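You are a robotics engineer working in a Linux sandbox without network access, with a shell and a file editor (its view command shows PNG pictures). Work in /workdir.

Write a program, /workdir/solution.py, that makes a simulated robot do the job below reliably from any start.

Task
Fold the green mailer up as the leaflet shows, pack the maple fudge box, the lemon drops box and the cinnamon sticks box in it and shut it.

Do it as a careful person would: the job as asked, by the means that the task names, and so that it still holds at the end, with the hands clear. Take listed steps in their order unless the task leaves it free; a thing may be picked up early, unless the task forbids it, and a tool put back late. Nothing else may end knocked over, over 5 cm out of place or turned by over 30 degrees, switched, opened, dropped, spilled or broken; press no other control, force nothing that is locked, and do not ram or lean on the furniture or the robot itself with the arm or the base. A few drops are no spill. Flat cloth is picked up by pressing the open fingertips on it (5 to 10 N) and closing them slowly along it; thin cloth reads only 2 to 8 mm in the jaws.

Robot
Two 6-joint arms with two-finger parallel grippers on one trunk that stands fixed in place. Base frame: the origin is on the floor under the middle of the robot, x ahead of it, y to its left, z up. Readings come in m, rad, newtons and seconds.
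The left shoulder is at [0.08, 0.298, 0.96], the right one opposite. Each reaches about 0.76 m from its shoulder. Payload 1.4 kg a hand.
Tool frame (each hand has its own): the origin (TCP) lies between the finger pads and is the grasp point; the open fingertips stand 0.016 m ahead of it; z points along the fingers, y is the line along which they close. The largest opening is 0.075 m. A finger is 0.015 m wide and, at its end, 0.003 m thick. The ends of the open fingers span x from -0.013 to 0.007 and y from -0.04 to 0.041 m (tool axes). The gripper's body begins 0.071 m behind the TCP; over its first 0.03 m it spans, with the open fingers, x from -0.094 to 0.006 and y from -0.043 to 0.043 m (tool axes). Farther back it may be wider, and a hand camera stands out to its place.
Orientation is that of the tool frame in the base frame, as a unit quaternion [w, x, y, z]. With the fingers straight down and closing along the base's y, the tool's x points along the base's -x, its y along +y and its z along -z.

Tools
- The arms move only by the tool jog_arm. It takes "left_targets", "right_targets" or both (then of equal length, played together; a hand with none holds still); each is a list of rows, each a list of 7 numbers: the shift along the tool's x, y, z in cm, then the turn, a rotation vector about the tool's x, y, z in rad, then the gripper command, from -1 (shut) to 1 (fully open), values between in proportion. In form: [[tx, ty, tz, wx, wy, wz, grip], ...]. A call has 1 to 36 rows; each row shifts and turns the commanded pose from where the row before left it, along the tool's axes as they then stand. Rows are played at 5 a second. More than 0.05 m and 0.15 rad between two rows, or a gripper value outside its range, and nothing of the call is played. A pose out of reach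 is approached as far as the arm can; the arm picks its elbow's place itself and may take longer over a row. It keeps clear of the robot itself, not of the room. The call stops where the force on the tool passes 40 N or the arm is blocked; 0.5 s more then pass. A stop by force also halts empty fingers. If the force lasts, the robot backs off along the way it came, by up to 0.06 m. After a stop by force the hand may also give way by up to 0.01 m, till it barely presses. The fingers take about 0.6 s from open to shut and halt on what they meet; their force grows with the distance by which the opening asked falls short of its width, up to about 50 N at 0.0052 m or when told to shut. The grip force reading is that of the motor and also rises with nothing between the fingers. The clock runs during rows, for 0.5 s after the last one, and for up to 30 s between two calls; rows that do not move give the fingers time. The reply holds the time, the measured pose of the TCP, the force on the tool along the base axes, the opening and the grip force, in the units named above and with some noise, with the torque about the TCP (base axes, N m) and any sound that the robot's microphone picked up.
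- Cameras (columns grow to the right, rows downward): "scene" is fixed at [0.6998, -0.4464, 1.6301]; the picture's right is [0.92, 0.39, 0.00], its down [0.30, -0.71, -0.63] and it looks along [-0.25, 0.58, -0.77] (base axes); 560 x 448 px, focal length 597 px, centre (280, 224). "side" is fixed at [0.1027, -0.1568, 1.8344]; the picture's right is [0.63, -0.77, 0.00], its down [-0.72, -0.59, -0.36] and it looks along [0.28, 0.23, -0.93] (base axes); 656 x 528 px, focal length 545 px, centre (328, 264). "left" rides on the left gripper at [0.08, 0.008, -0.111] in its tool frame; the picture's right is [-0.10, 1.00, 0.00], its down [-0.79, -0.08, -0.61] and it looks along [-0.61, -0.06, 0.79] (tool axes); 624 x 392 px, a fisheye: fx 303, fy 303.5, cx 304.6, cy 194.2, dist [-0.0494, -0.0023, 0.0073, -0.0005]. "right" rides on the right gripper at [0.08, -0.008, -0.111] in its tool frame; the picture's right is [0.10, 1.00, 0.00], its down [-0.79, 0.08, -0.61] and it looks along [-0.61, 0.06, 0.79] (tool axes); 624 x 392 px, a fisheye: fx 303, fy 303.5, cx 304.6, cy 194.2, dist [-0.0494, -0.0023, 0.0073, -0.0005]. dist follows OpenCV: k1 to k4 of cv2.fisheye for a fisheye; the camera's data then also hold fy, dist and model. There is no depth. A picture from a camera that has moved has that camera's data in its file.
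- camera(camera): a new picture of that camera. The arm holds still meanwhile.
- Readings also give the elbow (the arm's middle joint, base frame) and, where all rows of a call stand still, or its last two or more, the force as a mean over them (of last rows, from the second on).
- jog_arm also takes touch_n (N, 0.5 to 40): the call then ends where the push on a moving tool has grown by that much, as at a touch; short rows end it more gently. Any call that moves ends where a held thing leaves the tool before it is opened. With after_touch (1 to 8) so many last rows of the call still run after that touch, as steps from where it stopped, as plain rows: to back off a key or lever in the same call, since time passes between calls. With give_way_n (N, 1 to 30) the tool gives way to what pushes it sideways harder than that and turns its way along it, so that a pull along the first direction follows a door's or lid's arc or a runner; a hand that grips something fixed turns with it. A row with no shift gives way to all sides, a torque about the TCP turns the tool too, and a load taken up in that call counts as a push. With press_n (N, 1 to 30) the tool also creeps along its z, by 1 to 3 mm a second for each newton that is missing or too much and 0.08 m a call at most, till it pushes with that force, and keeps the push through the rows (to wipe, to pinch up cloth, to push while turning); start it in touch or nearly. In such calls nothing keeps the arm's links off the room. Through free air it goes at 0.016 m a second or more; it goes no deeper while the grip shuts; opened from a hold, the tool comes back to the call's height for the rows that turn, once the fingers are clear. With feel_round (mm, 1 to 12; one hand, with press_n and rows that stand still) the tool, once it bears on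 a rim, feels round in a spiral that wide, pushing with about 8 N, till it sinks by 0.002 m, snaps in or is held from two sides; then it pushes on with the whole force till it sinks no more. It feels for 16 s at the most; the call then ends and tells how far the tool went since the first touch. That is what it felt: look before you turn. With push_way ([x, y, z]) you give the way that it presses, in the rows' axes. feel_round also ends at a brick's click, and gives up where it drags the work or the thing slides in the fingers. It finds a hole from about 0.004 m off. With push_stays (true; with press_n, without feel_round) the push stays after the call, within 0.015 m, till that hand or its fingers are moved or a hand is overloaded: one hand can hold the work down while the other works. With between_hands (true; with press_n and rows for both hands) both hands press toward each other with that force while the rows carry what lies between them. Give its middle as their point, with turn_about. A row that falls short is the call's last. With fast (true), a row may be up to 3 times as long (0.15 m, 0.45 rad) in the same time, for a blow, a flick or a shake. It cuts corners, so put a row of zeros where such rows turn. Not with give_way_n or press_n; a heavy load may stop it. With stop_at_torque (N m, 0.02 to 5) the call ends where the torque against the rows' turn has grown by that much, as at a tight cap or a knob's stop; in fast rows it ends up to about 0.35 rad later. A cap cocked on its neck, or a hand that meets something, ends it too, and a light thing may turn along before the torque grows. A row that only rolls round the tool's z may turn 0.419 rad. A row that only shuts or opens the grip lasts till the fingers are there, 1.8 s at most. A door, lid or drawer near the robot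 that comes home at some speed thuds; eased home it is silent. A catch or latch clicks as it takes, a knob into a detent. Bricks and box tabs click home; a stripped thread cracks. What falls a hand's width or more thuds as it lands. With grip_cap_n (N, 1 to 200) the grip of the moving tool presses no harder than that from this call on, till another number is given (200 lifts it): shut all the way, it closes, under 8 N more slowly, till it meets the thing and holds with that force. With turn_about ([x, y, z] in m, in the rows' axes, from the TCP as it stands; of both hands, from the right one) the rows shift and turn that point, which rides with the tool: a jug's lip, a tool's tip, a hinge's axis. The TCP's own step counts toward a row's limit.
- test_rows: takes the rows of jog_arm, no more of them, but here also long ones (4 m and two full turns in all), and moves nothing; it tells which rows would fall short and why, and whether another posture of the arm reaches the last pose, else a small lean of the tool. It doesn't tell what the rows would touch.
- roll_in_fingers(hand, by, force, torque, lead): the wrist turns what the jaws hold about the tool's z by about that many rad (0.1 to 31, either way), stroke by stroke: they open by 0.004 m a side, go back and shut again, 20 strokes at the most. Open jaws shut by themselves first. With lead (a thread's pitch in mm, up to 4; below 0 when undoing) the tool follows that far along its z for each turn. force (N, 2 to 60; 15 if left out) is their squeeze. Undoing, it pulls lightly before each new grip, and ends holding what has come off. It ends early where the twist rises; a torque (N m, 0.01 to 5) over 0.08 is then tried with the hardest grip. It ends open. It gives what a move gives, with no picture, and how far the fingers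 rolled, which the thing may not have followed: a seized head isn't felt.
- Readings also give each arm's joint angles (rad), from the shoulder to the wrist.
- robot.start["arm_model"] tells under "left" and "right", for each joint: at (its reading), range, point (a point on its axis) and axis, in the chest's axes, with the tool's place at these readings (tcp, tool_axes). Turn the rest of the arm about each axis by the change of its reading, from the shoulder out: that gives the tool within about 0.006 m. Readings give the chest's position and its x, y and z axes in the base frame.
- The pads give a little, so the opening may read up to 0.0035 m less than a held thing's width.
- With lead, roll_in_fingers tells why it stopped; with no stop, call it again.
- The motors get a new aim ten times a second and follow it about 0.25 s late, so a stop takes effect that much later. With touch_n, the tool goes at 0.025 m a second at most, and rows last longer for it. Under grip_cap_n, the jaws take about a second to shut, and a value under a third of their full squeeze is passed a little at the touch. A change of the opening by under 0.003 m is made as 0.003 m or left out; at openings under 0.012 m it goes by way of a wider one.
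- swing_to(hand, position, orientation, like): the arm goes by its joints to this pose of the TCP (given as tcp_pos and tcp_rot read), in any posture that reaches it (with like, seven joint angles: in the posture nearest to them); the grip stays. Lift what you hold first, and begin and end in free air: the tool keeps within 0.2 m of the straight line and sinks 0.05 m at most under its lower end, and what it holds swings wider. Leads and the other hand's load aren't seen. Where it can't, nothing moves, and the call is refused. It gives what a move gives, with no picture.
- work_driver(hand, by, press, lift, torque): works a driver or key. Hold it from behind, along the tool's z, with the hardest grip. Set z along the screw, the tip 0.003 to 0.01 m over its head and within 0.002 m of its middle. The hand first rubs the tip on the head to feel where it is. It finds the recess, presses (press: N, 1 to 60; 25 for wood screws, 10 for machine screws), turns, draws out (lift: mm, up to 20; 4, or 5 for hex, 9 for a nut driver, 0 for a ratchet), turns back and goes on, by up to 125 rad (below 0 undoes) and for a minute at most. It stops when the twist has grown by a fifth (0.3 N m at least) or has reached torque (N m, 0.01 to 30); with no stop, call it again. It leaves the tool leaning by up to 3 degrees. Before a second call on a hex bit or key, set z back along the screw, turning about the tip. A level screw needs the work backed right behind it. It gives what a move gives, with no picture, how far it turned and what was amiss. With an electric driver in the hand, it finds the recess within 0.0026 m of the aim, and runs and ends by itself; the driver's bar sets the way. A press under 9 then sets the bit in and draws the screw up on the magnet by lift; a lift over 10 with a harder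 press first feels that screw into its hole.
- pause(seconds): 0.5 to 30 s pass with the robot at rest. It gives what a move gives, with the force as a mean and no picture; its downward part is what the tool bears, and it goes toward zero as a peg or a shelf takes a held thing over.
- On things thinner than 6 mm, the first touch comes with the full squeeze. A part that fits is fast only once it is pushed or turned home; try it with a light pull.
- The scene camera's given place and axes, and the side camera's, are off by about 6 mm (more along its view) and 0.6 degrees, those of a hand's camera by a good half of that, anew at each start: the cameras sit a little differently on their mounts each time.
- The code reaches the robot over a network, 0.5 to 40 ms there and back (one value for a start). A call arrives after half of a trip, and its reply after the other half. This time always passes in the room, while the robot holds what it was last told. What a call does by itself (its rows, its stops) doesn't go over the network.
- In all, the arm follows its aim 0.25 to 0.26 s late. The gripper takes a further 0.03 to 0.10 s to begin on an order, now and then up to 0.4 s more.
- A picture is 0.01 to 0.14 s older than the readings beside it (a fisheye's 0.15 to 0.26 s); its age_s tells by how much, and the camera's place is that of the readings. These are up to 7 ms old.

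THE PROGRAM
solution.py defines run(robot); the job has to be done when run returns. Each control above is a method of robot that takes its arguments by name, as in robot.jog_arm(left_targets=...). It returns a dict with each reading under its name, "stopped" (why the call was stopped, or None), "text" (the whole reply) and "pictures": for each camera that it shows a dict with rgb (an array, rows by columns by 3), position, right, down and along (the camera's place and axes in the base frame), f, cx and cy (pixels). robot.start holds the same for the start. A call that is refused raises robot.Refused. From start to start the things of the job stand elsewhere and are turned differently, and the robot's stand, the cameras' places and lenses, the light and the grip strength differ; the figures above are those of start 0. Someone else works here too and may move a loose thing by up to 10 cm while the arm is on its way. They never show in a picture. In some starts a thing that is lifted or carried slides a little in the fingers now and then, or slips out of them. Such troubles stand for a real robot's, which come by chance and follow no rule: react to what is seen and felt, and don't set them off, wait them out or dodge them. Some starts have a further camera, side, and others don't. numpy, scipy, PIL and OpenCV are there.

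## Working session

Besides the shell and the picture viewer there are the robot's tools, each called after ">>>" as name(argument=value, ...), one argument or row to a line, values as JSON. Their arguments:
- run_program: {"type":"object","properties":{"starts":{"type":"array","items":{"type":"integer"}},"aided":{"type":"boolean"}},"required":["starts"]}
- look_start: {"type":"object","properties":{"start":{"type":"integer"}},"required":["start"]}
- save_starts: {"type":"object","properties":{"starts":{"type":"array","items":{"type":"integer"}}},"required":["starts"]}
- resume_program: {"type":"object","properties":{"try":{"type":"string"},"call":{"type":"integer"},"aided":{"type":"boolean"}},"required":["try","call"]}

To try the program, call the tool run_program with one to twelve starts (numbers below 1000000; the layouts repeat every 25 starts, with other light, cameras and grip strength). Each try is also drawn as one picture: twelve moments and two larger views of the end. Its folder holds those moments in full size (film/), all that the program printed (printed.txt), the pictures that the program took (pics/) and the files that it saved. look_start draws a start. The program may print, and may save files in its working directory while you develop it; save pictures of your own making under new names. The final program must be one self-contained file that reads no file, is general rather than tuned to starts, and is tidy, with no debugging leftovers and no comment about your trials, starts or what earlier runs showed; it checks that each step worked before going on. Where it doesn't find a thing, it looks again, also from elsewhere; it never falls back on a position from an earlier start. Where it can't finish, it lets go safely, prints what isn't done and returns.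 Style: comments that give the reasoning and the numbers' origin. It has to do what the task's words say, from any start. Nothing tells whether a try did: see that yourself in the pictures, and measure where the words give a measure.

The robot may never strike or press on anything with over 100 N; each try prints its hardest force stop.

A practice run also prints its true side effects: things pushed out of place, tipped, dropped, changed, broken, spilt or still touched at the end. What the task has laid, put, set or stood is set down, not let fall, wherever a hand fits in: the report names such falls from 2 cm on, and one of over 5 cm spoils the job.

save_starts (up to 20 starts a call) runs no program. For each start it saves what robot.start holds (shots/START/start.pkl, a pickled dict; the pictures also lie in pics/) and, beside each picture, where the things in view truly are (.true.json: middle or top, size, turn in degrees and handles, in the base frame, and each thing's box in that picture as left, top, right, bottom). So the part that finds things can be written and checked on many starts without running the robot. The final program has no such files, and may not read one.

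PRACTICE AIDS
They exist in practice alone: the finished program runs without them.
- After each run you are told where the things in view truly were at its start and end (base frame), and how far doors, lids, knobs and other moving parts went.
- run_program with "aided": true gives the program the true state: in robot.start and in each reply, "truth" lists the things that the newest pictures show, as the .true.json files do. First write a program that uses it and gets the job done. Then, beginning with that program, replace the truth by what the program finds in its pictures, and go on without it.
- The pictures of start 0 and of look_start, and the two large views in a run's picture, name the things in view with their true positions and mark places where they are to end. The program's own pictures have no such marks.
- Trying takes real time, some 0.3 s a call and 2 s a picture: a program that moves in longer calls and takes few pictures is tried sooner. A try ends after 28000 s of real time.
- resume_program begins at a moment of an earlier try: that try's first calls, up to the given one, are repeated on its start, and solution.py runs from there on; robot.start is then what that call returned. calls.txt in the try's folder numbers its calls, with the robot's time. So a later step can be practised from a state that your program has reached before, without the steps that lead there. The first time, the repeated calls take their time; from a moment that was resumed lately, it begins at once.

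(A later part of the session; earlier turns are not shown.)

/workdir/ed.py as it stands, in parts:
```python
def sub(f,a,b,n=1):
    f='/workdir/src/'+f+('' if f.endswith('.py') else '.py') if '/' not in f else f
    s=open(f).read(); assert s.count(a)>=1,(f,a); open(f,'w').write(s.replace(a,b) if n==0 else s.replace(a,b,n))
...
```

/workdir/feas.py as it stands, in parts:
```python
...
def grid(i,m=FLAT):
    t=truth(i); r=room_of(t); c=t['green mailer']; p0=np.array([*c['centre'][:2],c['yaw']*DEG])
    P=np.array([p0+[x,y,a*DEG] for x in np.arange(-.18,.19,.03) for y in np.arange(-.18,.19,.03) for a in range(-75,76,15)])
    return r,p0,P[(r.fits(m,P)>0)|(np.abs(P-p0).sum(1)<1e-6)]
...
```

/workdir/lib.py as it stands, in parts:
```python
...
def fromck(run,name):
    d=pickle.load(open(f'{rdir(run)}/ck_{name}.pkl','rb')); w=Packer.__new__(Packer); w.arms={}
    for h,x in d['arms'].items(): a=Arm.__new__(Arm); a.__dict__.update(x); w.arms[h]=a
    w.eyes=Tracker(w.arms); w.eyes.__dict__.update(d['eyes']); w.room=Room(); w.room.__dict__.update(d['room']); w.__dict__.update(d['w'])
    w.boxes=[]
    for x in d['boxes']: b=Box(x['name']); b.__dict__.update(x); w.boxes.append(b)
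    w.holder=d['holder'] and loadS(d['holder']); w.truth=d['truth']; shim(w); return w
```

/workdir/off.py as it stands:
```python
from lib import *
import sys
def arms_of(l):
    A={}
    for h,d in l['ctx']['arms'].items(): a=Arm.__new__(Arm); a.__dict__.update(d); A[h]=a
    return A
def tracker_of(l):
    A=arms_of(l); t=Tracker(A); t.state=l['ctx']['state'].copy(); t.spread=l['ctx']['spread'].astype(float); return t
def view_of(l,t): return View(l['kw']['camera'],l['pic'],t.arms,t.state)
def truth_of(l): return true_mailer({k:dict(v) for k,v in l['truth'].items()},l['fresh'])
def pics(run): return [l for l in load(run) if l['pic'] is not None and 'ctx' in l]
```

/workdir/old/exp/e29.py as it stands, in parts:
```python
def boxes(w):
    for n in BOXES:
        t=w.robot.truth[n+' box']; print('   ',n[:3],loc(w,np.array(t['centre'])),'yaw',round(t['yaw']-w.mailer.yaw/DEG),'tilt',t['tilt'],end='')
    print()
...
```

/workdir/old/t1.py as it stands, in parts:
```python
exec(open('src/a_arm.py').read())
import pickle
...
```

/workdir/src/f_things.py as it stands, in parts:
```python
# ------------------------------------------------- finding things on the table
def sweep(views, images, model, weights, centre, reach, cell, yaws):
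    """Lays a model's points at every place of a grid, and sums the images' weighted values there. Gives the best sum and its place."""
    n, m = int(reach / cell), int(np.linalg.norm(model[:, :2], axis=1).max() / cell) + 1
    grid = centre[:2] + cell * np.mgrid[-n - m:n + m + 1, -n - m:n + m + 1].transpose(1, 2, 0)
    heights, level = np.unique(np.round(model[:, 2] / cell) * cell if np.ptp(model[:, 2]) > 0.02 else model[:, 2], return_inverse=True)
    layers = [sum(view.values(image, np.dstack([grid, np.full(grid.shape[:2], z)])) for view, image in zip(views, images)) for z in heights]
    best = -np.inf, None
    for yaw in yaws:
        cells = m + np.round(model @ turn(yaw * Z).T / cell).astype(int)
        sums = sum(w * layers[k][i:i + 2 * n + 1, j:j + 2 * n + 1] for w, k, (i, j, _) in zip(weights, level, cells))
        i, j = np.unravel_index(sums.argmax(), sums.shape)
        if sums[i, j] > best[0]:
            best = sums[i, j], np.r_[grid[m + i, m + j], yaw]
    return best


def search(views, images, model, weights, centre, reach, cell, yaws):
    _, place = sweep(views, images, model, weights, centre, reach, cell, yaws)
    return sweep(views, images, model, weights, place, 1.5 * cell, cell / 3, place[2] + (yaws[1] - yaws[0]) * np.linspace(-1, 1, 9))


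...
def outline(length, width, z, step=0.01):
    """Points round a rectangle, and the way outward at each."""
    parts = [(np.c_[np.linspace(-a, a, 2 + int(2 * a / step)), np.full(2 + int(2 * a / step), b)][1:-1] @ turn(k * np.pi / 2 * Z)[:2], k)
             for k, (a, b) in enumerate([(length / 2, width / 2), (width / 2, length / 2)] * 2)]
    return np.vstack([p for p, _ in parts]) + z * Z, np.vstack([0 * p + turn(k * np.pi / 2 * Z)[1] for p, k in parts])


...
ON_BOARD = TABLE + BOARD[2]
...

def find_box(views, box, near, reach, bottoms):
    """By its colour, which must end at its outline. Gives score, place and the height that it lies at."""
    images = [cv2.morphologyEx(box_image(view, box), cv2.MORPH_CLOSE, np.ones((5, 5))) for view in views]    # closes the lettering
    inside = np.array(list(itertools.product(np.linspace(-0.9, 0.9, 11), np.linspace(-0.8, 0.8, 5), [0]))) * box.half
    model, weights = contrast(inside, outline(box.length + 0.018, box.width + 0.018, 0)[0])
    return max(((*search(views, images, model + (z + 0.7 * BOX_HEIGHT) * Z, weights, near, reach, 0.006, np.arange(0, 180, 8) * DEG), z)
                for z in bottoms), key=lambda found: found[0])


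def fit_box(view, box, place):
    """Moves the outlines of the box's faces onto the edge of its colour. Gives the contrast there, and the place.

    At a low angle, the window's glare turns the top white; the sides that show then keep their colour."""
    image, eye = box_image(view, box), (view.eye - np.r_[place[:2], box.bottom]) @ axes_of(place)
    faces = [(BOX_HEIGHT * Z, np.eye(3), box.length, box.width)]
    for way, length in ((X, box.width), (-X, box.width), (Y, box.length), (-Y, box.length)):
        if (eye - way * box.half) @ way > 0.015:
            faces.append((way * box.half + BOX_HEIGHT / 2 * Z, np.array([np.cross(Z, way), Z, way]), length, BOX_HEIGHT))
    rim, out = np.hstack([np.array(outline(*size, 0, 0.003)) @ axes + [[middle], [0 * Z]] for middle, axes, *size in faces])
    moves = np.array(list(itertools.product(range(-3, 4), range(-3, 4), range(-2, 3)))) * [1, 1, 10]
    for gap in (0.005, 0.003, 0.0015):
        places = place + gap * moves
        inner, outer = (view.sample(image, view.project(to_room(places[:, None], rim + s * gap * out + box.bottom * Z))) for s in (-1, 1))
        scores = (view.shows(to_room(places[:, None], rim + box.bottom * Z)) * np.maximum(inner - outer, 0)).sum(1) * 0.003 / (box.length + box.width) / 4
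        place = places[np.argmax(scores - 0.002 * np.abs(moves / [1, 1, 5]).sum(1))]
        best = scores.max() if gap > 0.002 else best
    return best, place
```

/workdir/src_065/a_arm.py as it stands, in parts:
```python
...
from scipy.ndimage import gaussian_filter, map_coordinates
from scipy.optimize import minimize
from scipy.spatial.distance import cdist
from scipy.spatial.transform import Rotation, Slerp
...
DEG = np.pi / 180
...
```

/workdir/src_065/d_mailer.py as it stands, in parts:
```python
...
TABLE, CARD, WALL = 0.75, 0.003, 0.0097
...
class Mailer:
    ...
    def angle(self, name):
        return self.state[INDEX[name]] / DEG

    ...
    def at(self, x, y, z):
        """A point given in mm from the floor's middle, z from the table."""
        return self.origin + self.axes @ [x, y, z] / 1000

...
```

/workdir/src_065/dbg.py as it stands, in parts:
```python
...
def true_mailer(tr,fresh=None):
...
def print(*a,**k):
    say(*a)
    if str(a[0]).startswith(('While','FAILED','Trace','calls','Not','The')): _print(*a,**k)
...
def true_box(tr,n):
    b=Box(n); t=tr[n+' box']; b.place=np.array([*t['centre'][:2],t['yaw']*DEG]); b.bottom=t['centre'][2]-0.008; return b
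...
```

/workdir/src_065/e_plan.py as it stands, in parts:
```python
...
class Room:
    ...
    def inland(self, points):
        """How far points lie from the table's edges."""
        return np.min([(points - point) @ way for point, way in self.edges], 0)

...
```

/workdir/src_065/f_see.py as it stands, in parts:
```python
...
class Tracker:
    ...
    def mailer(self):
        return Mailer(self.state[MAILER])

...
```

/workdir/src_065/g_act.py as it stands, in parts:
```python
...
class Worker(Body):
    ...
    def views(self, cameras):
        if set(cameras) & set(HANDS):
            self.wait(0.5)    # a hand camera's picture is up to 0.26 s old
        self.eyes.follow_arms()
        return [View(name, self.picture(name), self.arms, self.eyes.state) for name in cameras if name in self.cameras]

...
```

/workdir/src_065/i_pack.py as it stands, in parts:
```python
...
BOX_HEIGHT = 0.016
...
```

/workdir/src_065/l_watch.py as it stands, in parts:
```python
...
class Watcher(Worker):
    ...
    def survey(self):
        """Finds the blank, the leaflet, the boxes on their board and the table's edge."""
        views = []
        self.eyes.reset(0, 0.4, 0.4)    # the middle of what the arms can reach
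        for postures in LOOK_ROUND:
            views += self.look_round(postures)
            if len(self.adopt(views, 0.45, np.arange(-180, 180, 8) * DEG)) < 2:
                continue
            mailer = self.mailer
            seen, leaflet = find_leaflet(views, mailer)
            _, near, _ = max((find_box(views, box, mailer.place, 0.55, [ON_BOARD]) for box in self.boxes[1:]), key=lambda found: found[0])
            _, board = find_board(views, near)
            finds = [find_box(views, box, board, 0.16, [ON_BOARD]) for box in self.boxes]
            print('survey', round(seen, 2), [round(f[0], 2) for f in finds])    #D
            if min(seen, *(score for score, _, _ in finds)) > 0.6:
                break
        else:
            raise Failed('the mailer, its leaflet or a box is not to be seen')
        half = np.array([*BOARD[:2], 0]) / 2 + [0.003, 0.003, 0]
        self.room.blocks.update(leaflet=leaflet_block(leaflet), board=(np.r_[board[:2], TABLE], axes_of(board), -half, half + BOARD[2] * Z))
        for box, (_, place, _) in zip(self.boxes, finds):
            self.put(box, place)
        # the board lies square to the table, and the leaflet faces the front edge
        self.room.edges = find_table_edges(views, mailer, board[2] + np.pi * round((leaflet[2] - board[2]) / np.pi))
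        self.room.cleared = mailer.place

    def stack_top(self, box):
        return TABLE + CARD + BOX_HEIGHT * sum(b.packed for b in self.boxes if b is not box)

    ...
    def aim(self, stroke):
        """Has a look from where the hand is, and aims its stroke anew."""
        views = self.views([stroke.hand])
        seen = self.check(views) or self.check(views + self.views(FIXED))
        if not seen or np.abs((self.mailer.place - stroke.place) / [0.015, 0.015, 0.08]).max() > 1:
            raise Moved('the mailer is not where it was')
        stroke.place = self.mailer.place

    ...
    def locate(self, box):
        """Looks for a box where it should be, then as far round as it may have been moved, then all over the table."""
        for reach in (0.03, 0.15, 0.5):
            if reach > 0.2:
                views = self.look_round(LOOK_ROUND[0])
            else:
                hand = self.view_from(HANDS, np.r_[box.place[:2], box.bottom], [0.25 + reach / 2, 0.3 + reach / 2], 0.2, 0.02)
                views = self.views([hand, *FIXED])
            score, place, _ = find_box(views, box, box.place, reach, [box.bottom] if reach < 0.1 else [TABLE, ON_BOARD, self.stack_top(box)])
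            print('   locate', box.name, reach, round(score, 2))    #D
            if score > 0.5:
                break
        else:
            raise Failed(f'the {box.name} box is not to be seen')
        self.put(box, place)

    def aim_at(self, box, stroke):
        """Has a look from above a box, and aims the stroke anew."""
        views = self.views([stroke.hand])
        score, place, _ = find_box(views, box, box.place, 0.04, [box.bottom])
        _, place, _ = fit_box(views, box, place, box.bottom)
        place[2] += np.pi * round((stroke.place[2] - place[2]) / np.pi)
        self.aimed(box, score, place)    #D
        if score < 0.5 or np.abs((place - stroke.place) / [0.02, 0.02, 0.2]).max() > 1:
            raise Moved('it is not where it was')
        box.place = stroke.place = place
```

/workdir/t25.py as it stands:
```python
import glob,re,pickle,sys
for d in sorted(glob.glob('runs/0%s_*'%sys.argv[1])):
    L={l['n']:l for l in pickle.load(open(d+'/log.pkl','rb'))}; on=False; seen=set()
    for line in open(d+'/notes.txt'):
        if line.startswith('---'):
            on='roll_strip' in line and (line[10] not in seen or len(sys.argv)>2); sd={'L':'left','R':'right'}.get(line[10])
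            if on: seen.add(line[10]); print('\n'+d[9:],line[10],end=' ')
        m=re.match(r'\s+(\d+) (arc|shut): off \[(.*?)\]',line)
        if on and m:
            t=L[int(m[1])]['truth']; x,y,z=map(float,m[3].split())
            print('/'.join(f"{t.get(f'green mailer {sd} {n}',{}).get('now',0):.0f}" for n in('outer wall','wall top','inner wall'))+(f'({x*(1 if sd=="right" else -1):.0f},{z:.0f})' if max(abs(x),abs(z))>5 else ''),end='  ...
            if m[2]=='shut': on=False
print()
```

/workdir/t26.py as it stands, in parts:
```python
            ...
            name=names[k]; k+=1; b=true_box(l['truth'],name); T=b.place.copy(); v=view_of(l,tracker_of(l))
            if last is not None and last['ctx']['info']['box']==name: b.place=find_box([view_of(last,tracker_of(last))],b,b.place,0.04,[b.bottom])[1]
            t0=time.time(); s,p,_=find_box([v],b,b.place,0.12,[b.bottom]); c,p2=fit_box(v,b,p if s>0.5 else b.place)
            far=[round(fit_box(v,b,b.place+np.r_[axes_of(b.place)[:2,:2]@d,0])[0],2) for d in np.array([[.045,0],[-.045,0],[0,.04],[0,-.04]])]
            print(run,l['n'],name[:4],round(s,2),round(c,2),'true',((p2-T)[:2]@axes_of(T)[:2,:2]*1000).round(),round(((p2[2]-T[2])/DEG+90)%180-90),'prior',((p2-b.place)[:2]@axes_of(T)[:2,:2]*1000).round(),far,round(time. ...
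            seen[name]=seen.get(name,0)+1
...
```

View /workdir/v/s.png

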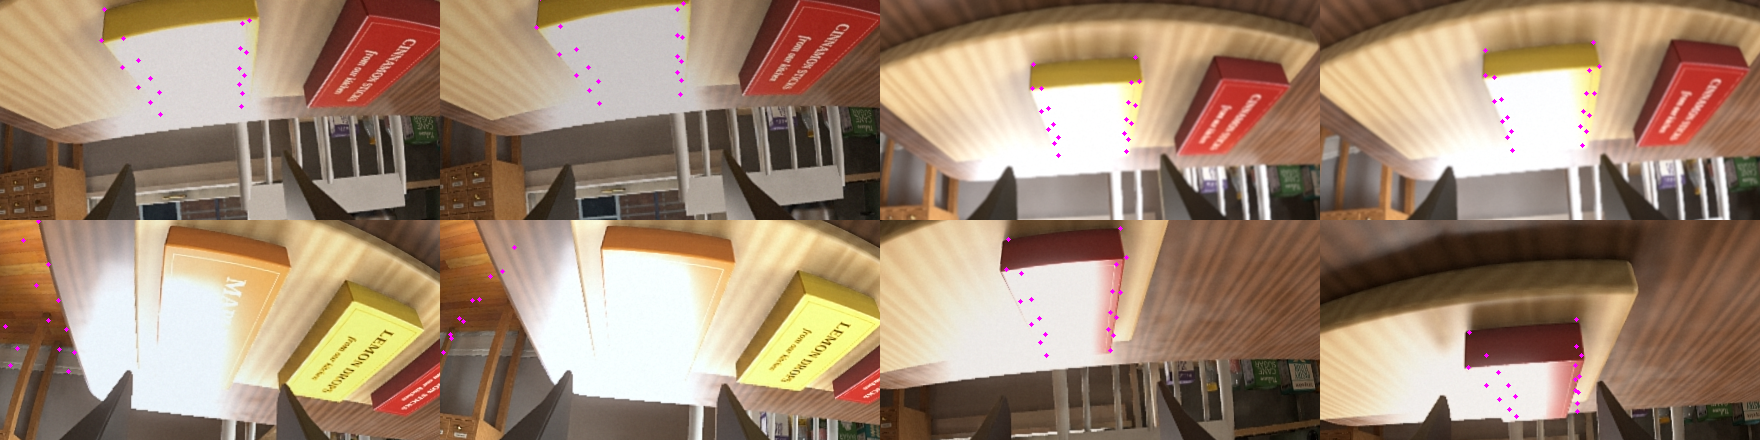

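```bash
cd /workdir; python - <<'E'
from ed import *
sub('a_arm.py',"from scipy.optimize import minimize\n","")
sub('f_things.py',"def sweep(views, images, model, weights, centre, reach, cell, yaws):","def sweep(views, images, model, weights, centre, reach, cell, yaws, room=None):")
sub('f_things.py',"    best = -np.inf, None\n    for yaw in yaws:","    off_table = 0 if room is None else room.inland(np.dstack([grid, 0 * grid[..., 0]])[m:-m, m:-m]) < -0.02\n    best = -np.inf, None\n    for yaw in yaws:")
sub('f_things.py',"in zip(weights, level, cells))\n","in zip(weights, level, cells)) - 9 * off_table\n")
sub('f_things.py',"""def search(views, images, model, weights, centre, reach, cell, yaws):
    _, place = sweep(views, images, model, weights, centre, reach, cell, yaws)""","""def search(views, images, model, weights, centre, reach, cell, yaws, room=None):
    _, place = sweep(views, images, model, weights, centre, reach, cell, yaws, room)""")
sub('f_things.py',"""def find_box(views, box, near, reach, bottoms):
    \"\"\"By its colour, which must end at its outline. Gives score, place and the height that it lies at.\"\"\"""","""def find_box(views, box, near, reach, bottoms, room=None):
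    \"\"\"By its colour, which must end at its outline; the floor beside the table may be as orange as a box. Gives score and place.\"\"\"""")
sub('f_things.py',"""    return max(((*search(views, images, model + (z + 0.7 * BOX_HEIGHT) * Z, weights, near, reach, 0.006, np.arange(0, 180, 8) * DEG), z)
                for z in bottoms), key=lambda found: found[0])""","""    return max((search(views, images, model + (z + 0.7 * BOX_HEIGHT) * Z, weights, near, reach, 0.006, np.arange(0, 180, 8) * DEG, room)
                for z in bottoms), key=lambda found: found[0])""")
sub('f_things.py',"        best = scores.max() if gap > 0.002 else best\n    return best, place","        best = max(best, scores.max())\n    return best, place")
sub('f_things.py',"    moves = np.array(list(itertools.product(range(-3, 4), range(-3, 4), range(-2, 3)))) * [1, 1, 10]\n","    moves, best = np.array(list(itertools.product(range(-3, 4), range(-3, 4), range(-2, 3)))) * [1, 1, 10], 0\n")
sub('l_watch.py',"_, near, _ = max(","_, near = max(")
sub('l_watch.py',"for score, _, _ in finds)","for score, _ in finds)")
sub('l_watch.py',"for box, (_, place, _) in zip(self.boxes, finds):","for box, (_, place) in zip(self.boxes, finds):")
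sub('l_watch.py',"score, place, _ = find_box(views, box, box.place, reach, [box.bottom] if reach < 0.1 else [TABLE, ON_BOARD, self.stack_top(box)])","score, place = find_box(views, box, box.place, reach, [box.bottom] if reach < 0.1 else [TABLE, ON_BOARD, self.stack_top(box)], self.room)")
sub('l_watch.py',"""        views = self.views([stroke.hand])
        score, place, _ = find_box(views, box, box.place, 0.04, [box.bottom])
        _, place, _ = fit_box(views, box, place, box.bottom)
""","""        views = self.views([stroke.hand])
        score, place = find_box(views, box, box.place, 0.11, [box.bottom], self.room)
        score, place = fit_box(views[0], box, place if score > 0.55 else box.place)
""")
sub('l_watch.py',"if score < 0.5 or np.abs((place - stroke.place) / [0.02, 0.02, 0.2]).max() > 1:","if score < 0.15 or np.linalg.norm((place - stroke.place) / [0.028, 0.028, 0.3]) > 1:")
E
sed -i 's/find_box(\[view_of(last,tracker_of(last))\],b,b.place,0.04,\[b.bottom\])\[1\]/find_box([view_of(last,tracker_of(last))],b,b.place,0.04,[b.bottom])[1]/; s/s,p,_=find_box(\[v\],b,b.place,0.12,\[b.bottom\])/s,p=find_box([v],b,b.place,0.11,[b.bottom],fromck(run,"C").room)/; s/,far,round/,round/' t26.py; OMP_NUM_THREADS=1 python t26.py 63:33 63:26; grep -n "def values" -A8 src/f_see.py; python t24.py 63 raise_front | cut -c1-260 | head -40
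```

```text
63:33 988 mapl 0.47 0.34 true [4 -11] 0 prior [4 -11] 0.4
63:33 1000 mapl 0.54 0.4 true [-2 -123] -2 prior [-2 -117] 0.4
63:33 1012 mapl 0.54 0.43 true [-10 -123] -3 prior [-14 -107] 0.4
63:33 1024 mapl 0.5 0.39 true [1 -11] -1 prior [0 7] 0.3
63:26 653 mapl 0.74 0.89 true [5 -14] -2 prior [5 -14] 0.3
63:26 686 lemo 0.3 0.44 true [17 -8] 0 prior [17 -8] 0.3
63:26 698 lemo 0.31 0.29 true [18 -14] -2 prior [5 -7] 0.3
63:26 710 lemo 0.31 0.27 true [18 -12] 1 prior [4 -6] 0.3
63:26 722 lemo 0.27 0.22 true [17 -13] -1 prior [2 -7] 0.3
104:    def values(self, image, points):
105-        """An image's values at points in the room, and zero where they cannot be seen."""
106-        pixels = self.project(points)
107-        return self.sample(image, pixels) * self.shows(points, pixels)
108-
109-    def covered(self, mailer):
110-        """A mask of the mailer, a little too large."""
111-        mask = np.zeros(self.light.shape, np.uint8)
112-        for name in PANELS:
063_start25 
   front |69/10/21:0 69/10/18:7 68/9/15:15 66/6/12:49 |64/11/17:17 64/10/9:24 63/9/13:32 63/9/14:65 |59/11/15:30 58/9/13:38 58/7/11:46 56/6/12:81 |26/6/14:65 18/4/9:79 3/13/12:99
063_start26 
   front |69/9/24:0 69/9/13:7 68/7/9:15 43/0/8:7 
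   front |68/6/22:6 68/6/15:14 68/6/8:22 66/9/12:49 |60/17/15:18 59/12/10:24 59/12/8:32 59/10/14:66 |52/5/15:36 46/6/11:50 44/7/8:61 23/2/8:114
063_start28 
   front |70/11/21:0 70/10/18:7 69/8/16:16 45/0/10:15 
   front |66/11/23:11 66/10/18:18 66/11/16:26 50/0/9:16 f0/1/14:10 o0/0/9:13
063_start29 
   front |70/11/21:0 69/9/18:8 69/8/16:17 66/12/12:50 |64/10/18:17 64/8/13:24 64/9/11:31 64/8/12:65 f2/29/14:89 o8/12/15:122
063_start30 
   front |70/10/21:0 69/9/19:8 69/7/17:16 67/11/14:50 |63/10/15:19 63/10/14:26 63/9/13:34 62/8/13:68 f3/12/14:86 o11/10/12:120
063_start33 
   front |70/5/21:0 69/10/19:8 69/9/18:16 68/8/13:50 |63/10/16:22 63/10/13:27 62/10/14:36 62/8/13:69 f3/12/12:87 o10/11/12:122
063_start34 
   front |62/8/3:0 61/7/4:1 32/0/13:0 
   front |64/8/3:0 64/7/4:1 63/10/18:15 63/10/14:49 |62/10/17:13 62/10/14:14 62/10/15:21 62/9/15:55 |63/7/16:15 63/6/15:15 63/6/15:17 63/6/16:50 f0/38/15:13 o0/38/10:13
063_start42 
   front |69/8/20:0 69/8/19:7 68/8/16:16 66/13/12:50 |63/8/22:18 63/8/15:24 63/7/14:32 63/7/15:66 |49/3/16:43 40/4/14:59 31/5/11:74 19/5/11:116
063_start45 
   front |70/6/22:0 68/12/15:8 68/12/13:16 67/7/13:50 |64/5/13:20 64/6/9:27 62/11/10:36 61/8/14:70 |11/3/13:78 3/6/10:91 3/6/9:98 11/17/23:119 f4/6/10:86 o7/8/15:124
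063_start48 
   front |68/7/21:0 68/6/18:7 68/6/16:15 65/11/14:48 |62/10/18:14 62/10/14:19 62/10/14:26 62/10/15:60 f3/11/16:85 o10/12/13:122
```

```bash
cd /workdir; cat > t27.py <<'E'
from off import *
for s in (25,26,28,29,30,33,34,42,45,48):
    w=fromck(f'63:{s}','F'); print(s,[[round(((np.r_[b.place[:2],TABLE]-p)@way)*1000) for p,way in w.room.edges] for b in w.boxes[::2]])
E
OMP_NUM_THREADS=1 python t27.py
```

```text
25 [[105, 835, 175], [281, 835, 175]]
26 [[101, 833, 177], [275, 837, 173]]
28 [[104, 839, 171], [279, 833, 177]]
29 [[105, 840, 170], [277, 842, 168]]
30 [[101, 838, 172], [277, 838, 172]]
33 [[103, 830, 180], [282, 834, 176]]
34 [[84, 793, 217], [264, 833, 177]]
42 [[106, 836, 174], [279, 838, 172]]
45 [[106, 832, 178], [282, 827, 183]]
48 [[100, 836, 174], [275, 833, 177]]
```

```bash
cd /workdir; sed -i 's/\[m:-m, m:-m\]) < -0.02/[m:-m, m:-m]) < 0.01/' src/f_things.py; OMP_NUM_THREADS=1 python t26.py 63:33; python - <<'E'
from off import *
w=fromck('63:34','F')
for b in w.boxes: print(b.name,b.place.round(3),true_box(w.truth,b.name).place.round(3))
E
python t25.py 63 | cut -c1-250 | head -50
```

```text
63:33 988 mapl 0.37 0.34 true [4 -11] 0 prior [4 -11] 0.3
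63:33 1000 mapl 0.29 0.39 true [2 -8] -1 prior [2 -2] 0.3
63:33 1012 mapl 0.3 0.39 true [3 -10] -2 prior [-1 6] 0.3
63:33 1024 mapl 0.37 0.39 true [1 -11] -1 prior [0 7] 0.3
maple fudge [0.238 -0.332 1.676] [0.242 -0.38 -1.571]
lemon drops [0.328 -0.374 1.571] [0.33 -0.38 -1.571]
cinnamon sticks [0.418 -0.372 1.571] [0.418 -0.38 -1.571]

start26 L 0/-0/15 0/2/22(7,1) 0/6/34(6,2) 8/10/37(-8,5) 12/10/39 59/7/29 86/6/26 90/11/36(7,1) 90/30/44(7,0) 90/55/42 90/75/41(-8,3) 88/88/45(-6,2) 88/89/56(-8,3) 89/91/72(-6,0) 89/82/87 90/72/108 
start26 R 0/-0/12 0/-0/15(11,-8) 1/7/30 13/8/29 24/12/36 60/8/30(-6,4) 86/5/22 90/10/28(13,-3) 90/34/36(15,0) 90/64/34(-11,2) 90/85/35(-8,2) 89/98/43 89/98/53(-9,0) 89/98/64(-12,-1) 89/88/77 90/85/82 
start29 L -0/0/14 -0/3/23 0/7/34 8/8/35(-6,0) 13/10/37 61/6/28 86/5/26 90/12/36(8,-1) 90/30/44(11,0) 90/59/41 90/68/53 88/85/52(-7,-1) 88/85/59(-10,2) 89/85/80(-6,-1) 90/73/100 90/74/106 
start29 R -1/-1/8(8,-3) -0/0/15(8,-3) 5/7/27 14/8/28(-9,1) 23/13/38 43/15/56(-9,1) 68/13/59(-10,1) 75/12/70 83/12/77(-6,0) 90/11/89(-10,2) 90/10/114(-7,1) 86/10/123(-13,3) 88/9/128(-22,5) 90/10/141(-15,2) 90/40/130 90/49/126 
start30 L 0/-0/14 0/4/23(6,0) 4/8/32 9/8/32 23/12/39 52/14/44 84/6/29 90/11/36(9,-1) 90/35/42(8,0) 90/57/41 90/79/40(-6,3) 89/92/42 89/98/48(-8,2) 89/98/61(-10,2) 89/88/78 89/87/80 
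start30 R 0/-1/12 -0/0/17(10,-5) 1/7/29 12/9/32(-7,0) 24/13/39 48/13/52 73/13/54(-7,3) 81/13/68 87/13/78 90/12/99 90/10/118 88/10/127(-6,0) 90/9/138(-11,-1) 90/13/140(-17,-2) 90/42/129 90/57/123 
start33 L 0/-1/14 -0/2/21(9,2) 1/8/36 9/8/34(-6,5) 16/13/45 48/14/50 75/11/45(-5,6) 86/12/49 90/14/59 90/13/87 90/10/110 89/10/122(-6,2) 88/9/131(-11,2) 90/10/141(-13,2) 90/36/132 90/56/124 
start33 R -0/0/8(7,-4) -0/0/8(15,-12) 1/8/28(-6,-6) 16/8/28(-16,3) 24/12/35(-6,-4) 58/9/28(-8,2) 86/5/21(-10,-1) 90/11/28 90/32/36(8,-2) 90/68/35(-18,-5) 90/84/34(-16,1) 88/96/38(-13,0) 89/98/54(-14,-2) 89/98/64(-17,-3) 90/84/82(-7,-2) 90/73/107 
start42 L 1/-0/15 1/2/21(9,1) 1/8/35 10/9/35 21/13/43 54/11/42 82/8/34 90/11/38(8,-1) 90/25/45(9,3) 90/52/44 90/71/44 90/84/45(-6,3) 88/88/58(-6,1) 89/88/73(-6,1) 89/79/91 90/70/110 
start42 R 0/-1/12 0/-1/13(12,-10) 2/8/32 13/8/31(-7,2) 24/12/39 49/14/52(-7,3) 72/13/55(-8,5) 80/13/69 83/13/82 90/11/101 89/9/120 88/9/130(-7,1) 90/12/140(-10,-2) 90/13/140(-19,0) 90/46/128 90/57/122 
start45 L 0/-1/14 -0/3/22(6,-2) 1/8/35 10/9/35 20/13/43 54/11/42 84/6/29 90/11/37(7,-1) 90/34/45(8,0) 90/61/42 90/81/42 88/91/45(-7,0) 89/98/51(-8,1) 89/98/64(-10,1) 89/88/78(-6,1) 89/86/80(-6,2) 
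start45 R 0/-1/7(6,-4) 0/-0/11(14,-8) 2/8/28 16/8/27(-12,2) 27/11/32 59/10/29(-9,4) 86/5/19 90/12/29(7,-3) 90/41/35(6,-1) 90/62/32(-15,4) 90/83/33(-12,2) 89/98/37(-9,-1) 89/98/52(-11,-1) 89/98/64(-14,-3) 89/75/97 90/70/110 
start48 L -0/0/14(8,2) -0/3/22(8,2) 1/9/36 10/9/34 14/10/36 60/7/28 86/5/25 90/11/34(6,2) 90/26/43 90/55/41 90/76/41 88/89/42(-6,3) 89/92/52(-9,3) 89/98/60(-9,2) 89/89/77 89/83/85 
start48 R 0/-1/8(4,-6) 0/-1/8(12,-12) -0/4/24(7,-5) 13/9/30(-15,-1) 23/11/34 58/9/29(-11,2) 84/4/19(-6,-4) 90/9/25(6,-4) 90/28/35(9,1) 90/68/33(-19,0) 89/88/34(-15,0) 89/98/39(-11,0) 89/98/61(-10,-2) 89/98/64(-18,-2) 90/71/103(-8,-2) 90/69/111(-6,-1)Traceback (most recent call last):
  File "/workdir/t26.py", line 20, in <module>
    S=np.vstack([np.hstack(ims[k:k+4]) for k in range(0,len(ims)-3,4)]); cv2.imwrite('v/s.png',S[...,::-1])
    return _nx.concatenate(arrs, 0, dtype=dtype, casting=casting)
           ~~~~~~~~~~~~~~~^^^^^^^^^^^^^^^^^^^^^^^^^^^^^^^^^^^^^^^
ValueError: need at least one array to concatenate
```

```bash
cd /workdir; for s in 30 45; do echo == $s; awk '/CKPT B2 /,/CKPT Br/' runs/063_start$s/notes.txt | cut -c1-170 | head -30; done; cat src/d_mailer.py | sed -n 1,60p
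```

```text
== 30
CKPT B2 call 595 clock 817.6 wall 819
--- outer R roll_strip right 7
   look 598 right 1  [2 4 2] [-1 -1 0] 
table -0.0012
  606 arc: off [3 -1 -3] F [2 -2 2] 
  607 arc: off [10 1 -5] F [5 0 -3] Ft [-4 -1 -2] topR=0 innerR=17
  609 arc: off [4 3 -5] F [3 -1 -2] Ft [-4 -2 -1] topR=7 innerR=29
  611 arc: off [-7 1 0] F [1 1 -4] outerR=12 topR=9 innerR=32 moved [-2 1 0]
  614 arc: off [-1 -3 -1] F [3 0 -2] outerR=24 topR=13 innerR=39 moved [-2 1 0]
  616 arc: off [-5 -2 4] w 34.8 F [5 -4 2] outerR=48 innerR=52 moved [-2 1 0]
  618 arc: off [-7 -1 3] w 74.7 F [4 -5 2] outerR=73 innerR=54 moved [-2 1 0]
  620 arc: off [-2 0 -2] w 74.4 F [6 -5 2] Ft [-4 4 0] outerR=81 innerR=68 moved [-2 1 0]
  621 arc: off [-1 -2 -2] w 74.7 F [6 -5 2] outerR=87 innerR=78 moved [-2 1 0]
  623 arc: off [4 0 -2] w 74.4 F [6 -5 2] Ft [4 -3 -3] beR=90 outerR=90 innerR=99 moved [-2 1 0]
  625 arc: off [-4 3 -2] w 74.7 F [1 -1 3] topR=10 innerR=117 moved [-2 1 0]
  626 arc: off [-6 2 0] w 60.6 F [1 -1 4] outerR=88 innerR=127 moved [-2 1 0]
  627 arc: off [-11 3 -1] w 47.7 F [-5 2 1] Ft [7 -6 -2] outerR=90 innerR=138 moved [-2 1 0]
  628 arc: off [-17 3 -2] rot [1 3 0] w 36.0 F [-9 4 -2] Ft [8 -5 -1] topR=13
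  629 arc: off [0 2 -4] w 14.7 F [4 -5 -1] topR=42 innerR=129 moved [2 1 0]
  630 shut: off [3 2 -4] w 8.1 F [2 -2 -3] Ft [3 -1 1] topR=57 innerR=123 moved [2 1 0]
  640 down27 clicks 0 g 17.6: off [3 0 -14] w 9.0 F [4 0 26] Ft [4 -2 -16] topR=61 innerR=119 moved [2 1 0]
  lag right 41 [0.01 -0.07 -0.05 0.08 0.01 -0.01]
Stopped: stopped in row 2 (right hand): the force on the tool passed its limit 
  646 shut: off [3 -1 0] w 8.4 F [4 -4 2] Ft [-5 6 2] topR=57 innerR=122 moved [3 4 1]
  656 down27 clicks 0 g 11.7: off [3 -1 -28] w 9.3 F [5 -1 21] Ft [4 -3 -11] topR=61 innerR=119 moved [3 4 1]
  660 shut: off [3 -2 -6] w 8.4 F [6 -6 -1] Ft [-2 4 2] topR=58 innerR=122 moved [2 4 2]
  670 down27 clicks 0 g 16.3: off [3 -3 -16] w 9.3 F [5 -2 24] Ft [4 -1 -14] topR=61 innerR=119 moved [2 4 2]
   677 see0 324/384 ['outer R 52'] [-1 -1 0]  | beR=88 outerR=52 topR=35 innerR=76
--- outer R roll_strip right 10
   look 680 right 1  [-1 1 2] [-2 0 0] 
== 45
CKPT B2 call 614 clock 874.3 wall 871
--- outer R roll_strip right 7
   look 617 right 1  [2 2 -1] [-11 4 1] 
table -0.0011
  626 arc: off [6 3 -4] F [3 3 2]  moved [5 11 -1]
  627 arc: off [14 6 -8] rot [1 -3 -1] F [5 2 -2] Ft [-4 0 0] innerR=11 moved [4 11 -1]
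  629 arc: off [-5 -3 -3] F [3 -1 -4] Ft [-3 3 0] outerR=2 topR=8 innerR=28 moved [-2 10 -1]
  631 arc: off [-12 -3 2] F [0 -1 -4] outerR=16 moved [-2 10 -1]
  634 arc: off [-4 -2 -2] F [2 0 -3] Ft [-2 3 1] outerR=27 topR=11 innerR=32 moved [-2 10 -1]
  636 arc: off [-9 0 4] w 34.8 F [4 -6 1] Ft [-3 3 0] outerR=59 innerR=29 moved [-2 10 -1]
  638 arc: off [-5 -1 -2] w 75.0 F [5 -5 0] Ft [-4 5 1] outerR=86 topR=5 innerR=19 moved [-2 10 -1]
  640 arc: off [7 -2 -3] w 74.8 F [7 -6 1] Ft [-11 11 2] outerR=90 topR=12 innerR=29 moved [-2 10 -1]
  641 arc: off [6 -2 -1] w 74.8 F [9 -5 2] Ft [-12 10 1] topR=41 innerR=35 moved [-2 10 -1]
  643 arc: off [-15 0 4] w 74.8 F [4 -2 3] Ft [-5 4 -1] topR=62 innerR=32 moved [-2 10 -1]
  645 arc: off [-12 2 2] w 75.0 F [-1 0 4] topR=83 moved [-2 10 -1]
  646 arc: off [-9 1 -1] w 60.0 F [-1 -1 4] outerR=89 topR=98 innerR=37 moved [-2 10 -1]
  647 arc: off [-11 3 -1] w 48.0 F [-7 6 1] innerR=52 moved [-2 10 -1]
  648 arc: off [-14 3 -3] w 36.0 F [-9 6 -1] innerR=64 moved [-2 10 -1]
  649 arc: off [-3 1 0] w 14.8 F [5 -6 1] Ft [-2 3 0] topR=75 innerR=97 moved [2 9 -2]
  650 shut: off [0 0 -2] w 8.6 F [6 -5 1] Ft [-2 3 0] topR=70 innerR=110 moved [2 9 -2]
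  KEY 659 heard click, click
  659 down27 clicks 2 g 23.4: off [1 -4 -11] w 9.0 F [4 -1 27] Ft [-2 2 -16] outerR=90 topR=80 innerR=101 moved [3 9 -2]
   666 see0 315/385 ['outer R 90'] [-11 3 1]  | 
CKPT Br call 666 clock 927.9 wall 927


# -------------------------------------------------------------- the mailer
# The blank's cut, measured on hand-camera pictures (mm; x to its right, y to its lid).
# Each panel: its parent, a point of its crease, the way it points, and its outline.
TABLE, CARD, WALL = 0.75, 0.003, 0.0097
SIDES = {'L': -1, 'R': 1}


def cut_blank():
    def both(half):
        return half + [(-x, y) for x, y in half[::-1]]
    ear = [(90, 59), (140, 59), (143, 62), (143, 109.5), (118, 123.7), (90, 125)]
    wing = [(82, 128.5), (99.3, 134.1), (113.5, 142.8), (129.3, 157.7), (144.4, 177), (144.4, 209.6), (82, 231.8)]
    cut = {'floor': (None, (0, 0), (0, 1), both([(93.3, -56.6), (93.3, 56.6)])),
           'front': ('floor', (0, -56.6), (0, -1), both([(90, -127.5), (90, -56.6)])),
           'back': ('floor', (0, 56.6), (0, 1), both([(90, 56.6), (90, 127.4)])),
           'lid': ('back', (0, 127.4), (0, 1), both([(82, 127.4), (82, 237)])),
           'tuck': ('lid', (0, 237), (0, 1), both([(77.7, 237), (77.7, 279), (74.5, 291), (65.7, 299.9), (53.7, 303.1)]))}
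    for side, s in SIDES.items():
        for name, parent, at, outline in (
                ('front ear', 'front', 90, [(x, -y) for x, y in ear]), ('back ear', 'back', 90, ear),
                ('wing', 'lid', 82, wing),
                ('outer', 'floor', 93.3, [(93.3, -58.2), (164.3, -58.2), (164.3, 58.2), (93.3, 58.2)]),
                ('top', 'outer ' + side, 164.3, [(164.3, -54), (171, -54), (171, 54), (164.3, 54)]),
                ('inner', 'top ' + side, 171, [(171, -54), (240.7, -51), (240.7, 51), (171, 54)])):
            cut[f'{name} {side}'] = (parent, (s * at, 0), (s, 0), [(s * x, y) for x, y in outline])
    return cut


class Panel:
    def __init__(self, parent, crease, way, outline):
        self.parent, self.crease, self.way = parent, np.r_[crease, 0] / 1000, np.r_[way, 0.0]
        self.axis = np.cross(self.way, Z)
        self.corners = np.c_[outline, np.zeros(len(outline))] / 1000
        self.edges = np.roll(self.corners, -1, 0) - self.corners
        self.middle = self.corners.mean(0)
        normals = unit(np.cross(self.edges, Z))
        self.normals = normals * np.sign(dot(normals, self.corners - self.middle))[:, None]
        self.limits = dot(self.normals, self.corners)
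        self.rim = np.vstack([a + e * np.arange(0, 1, 1 / np.ceil(np.linalg.norm(e) / 0.008))[:, None]
                              for a, e in zip(self.corners, self.edges)])

    def outside(self, flat):
        return (self.normals @ flat.reshape(-1, 3).T - self.limits[:, None]).max(0).reshape(flat.shape[:-1])


PANELS = {name: Panel(*v) for name, v in cut_blank().items()}
CREASES = list(PANELS)[1:]
INDEX = {name: 6 + k for k, name in enumerate(CREASES)}
SUBTREE = {name: [name] for name in PANELS}    # each panel with all that hangs on it
for _name in CREASES[::-1]:
    SUBTREE[PANELS[_name].parent] += SUBTREE[_name]
TRAY = np.array([0.096, 0.06, 0.075])    # half length, half width and height with the walls up


class Mailer:
    """Its state: the floor's shift and turn (x, y, z, tilt, tilt, yaw) and each crease's angle."""

    def __init__(self, state):
```

```bash
cd /workdir; cat > t28.py <<'E'
from off import *
for s in (26,29,30,33,42,45,48):
    for ck,sd in (('A10','L'),('B2','R')):
        w=fromck(f'63:{s}',ck); t=true_mailer(w.truth)
        print(s,sd,{n:round(t.angle(n)) for n in ('front','back',f'front ear {sd}',f'back ear {sd}','lid')},(w.mailer.place*[1e3,1e3,1/DEG]).round())
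E
OMP_NUM_THREADS=1 python t28.py; cat t25.py
```

```text
26 L {'front': 92, 'back': 91, 'front ear L': 83, 'back ear L': 84, 'lid': -31} [382 168 -91]
26 R {'front': 90, 'back': 88, 'front ear R': 92, 'back ear R': 88, 'lid': -33} [380 165 -92]
29 L {'front': 92, 'back': 92, 'front ear L': 83, 'back ear L': 89, 'lid': -35} [340 -19 -111]
29 R {'front': 89, 'back': 91, 'front ear R': 90, 'back ear R': 91, 'lid': -35} [362 -16 -94]
30 L {'front': 92, 'back': 90, 'front ear L': 84, 'back ear L': 84, 'lid': -34} [348 143 -93]
30 R {'front': 89, 'back': 88, 'front ear R': 90, 'back ear R': 88, 'lid': -34} [344 143 -86]
33 L {'front': 92, 'back': 92, 'front ear L': 88, 'back ear L': 88, 'lid': -32} [355 217 -93]
33 R {'front': 90, 'back': 88, 'front ear R': 90, 'back ear R': 89, 'lid': -36} [349 217 -85]
42 L {'front': 92, 'back': 91, 'front ear L': 85, 'back ear L': 87, 'lid': -30} [385 207 -86]
42 R {'front': 89, 'back': 90, 'front ear R': 89, 'back ear R': 95, 'lid': -31} [385 205 -85]
45 L {'front': 92, 'back': 92, 'front ear L': 84, 'back ear L': 84, 'lid': -31} [327 139 -94]
45 R {'front': 89, 'back': 88, 'front ear R': 90, 'back ear R': 90, 'lid': -33} [350 122 -84]
48 L {'front': 92, 'back': 91, 'front ear L': 87, 'back ear L': 84, 'lid': -30} [360 191 -101]
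48 R {'front': 91, 'back': 88, 'front ear R': 91, 'back ear R': 90, 'lid': -33} [354 195 -83]
import glob,re,pickle,sys
for d in sorted(glob.glob('runs/0%s_*'%sys.argv[1])):
    L={l['n']:l for l in pickle.load(open(d+'/log.pkl','rb'))}; on=False; seen=set()
    for line in open(d+'/notes.txt'):
        if line.startswith('---'):
            on='roll_strip' in line and (line[10] not in seen or len(sys.argv)>2); sd={'L':'left','R':'right'}.get(line[10])
            if on: seen.add(line[10]); print('\n'+d[9:],line[10],end=' ')
        m=re.match(r'\s+(\d+) (arc|shut): off \[(.*?)\]',line)
        if on and m:
            t=L[int(m[1])]['truth']; x,y,z=map(float,m[3].split())
            print('/'.join(f"{t.get(f'green mailer {sd} {n}',{}).get('now',0):.0f}" for n in('outer wall','wall top','inner wall'))+(f'({x*(1 if sd=="right" else -1):.0f},{z:.0f})' if max(abs(x),abs(z))>5 else ''),end=' ')
            if m[2]=='shut': on=False
print()
```

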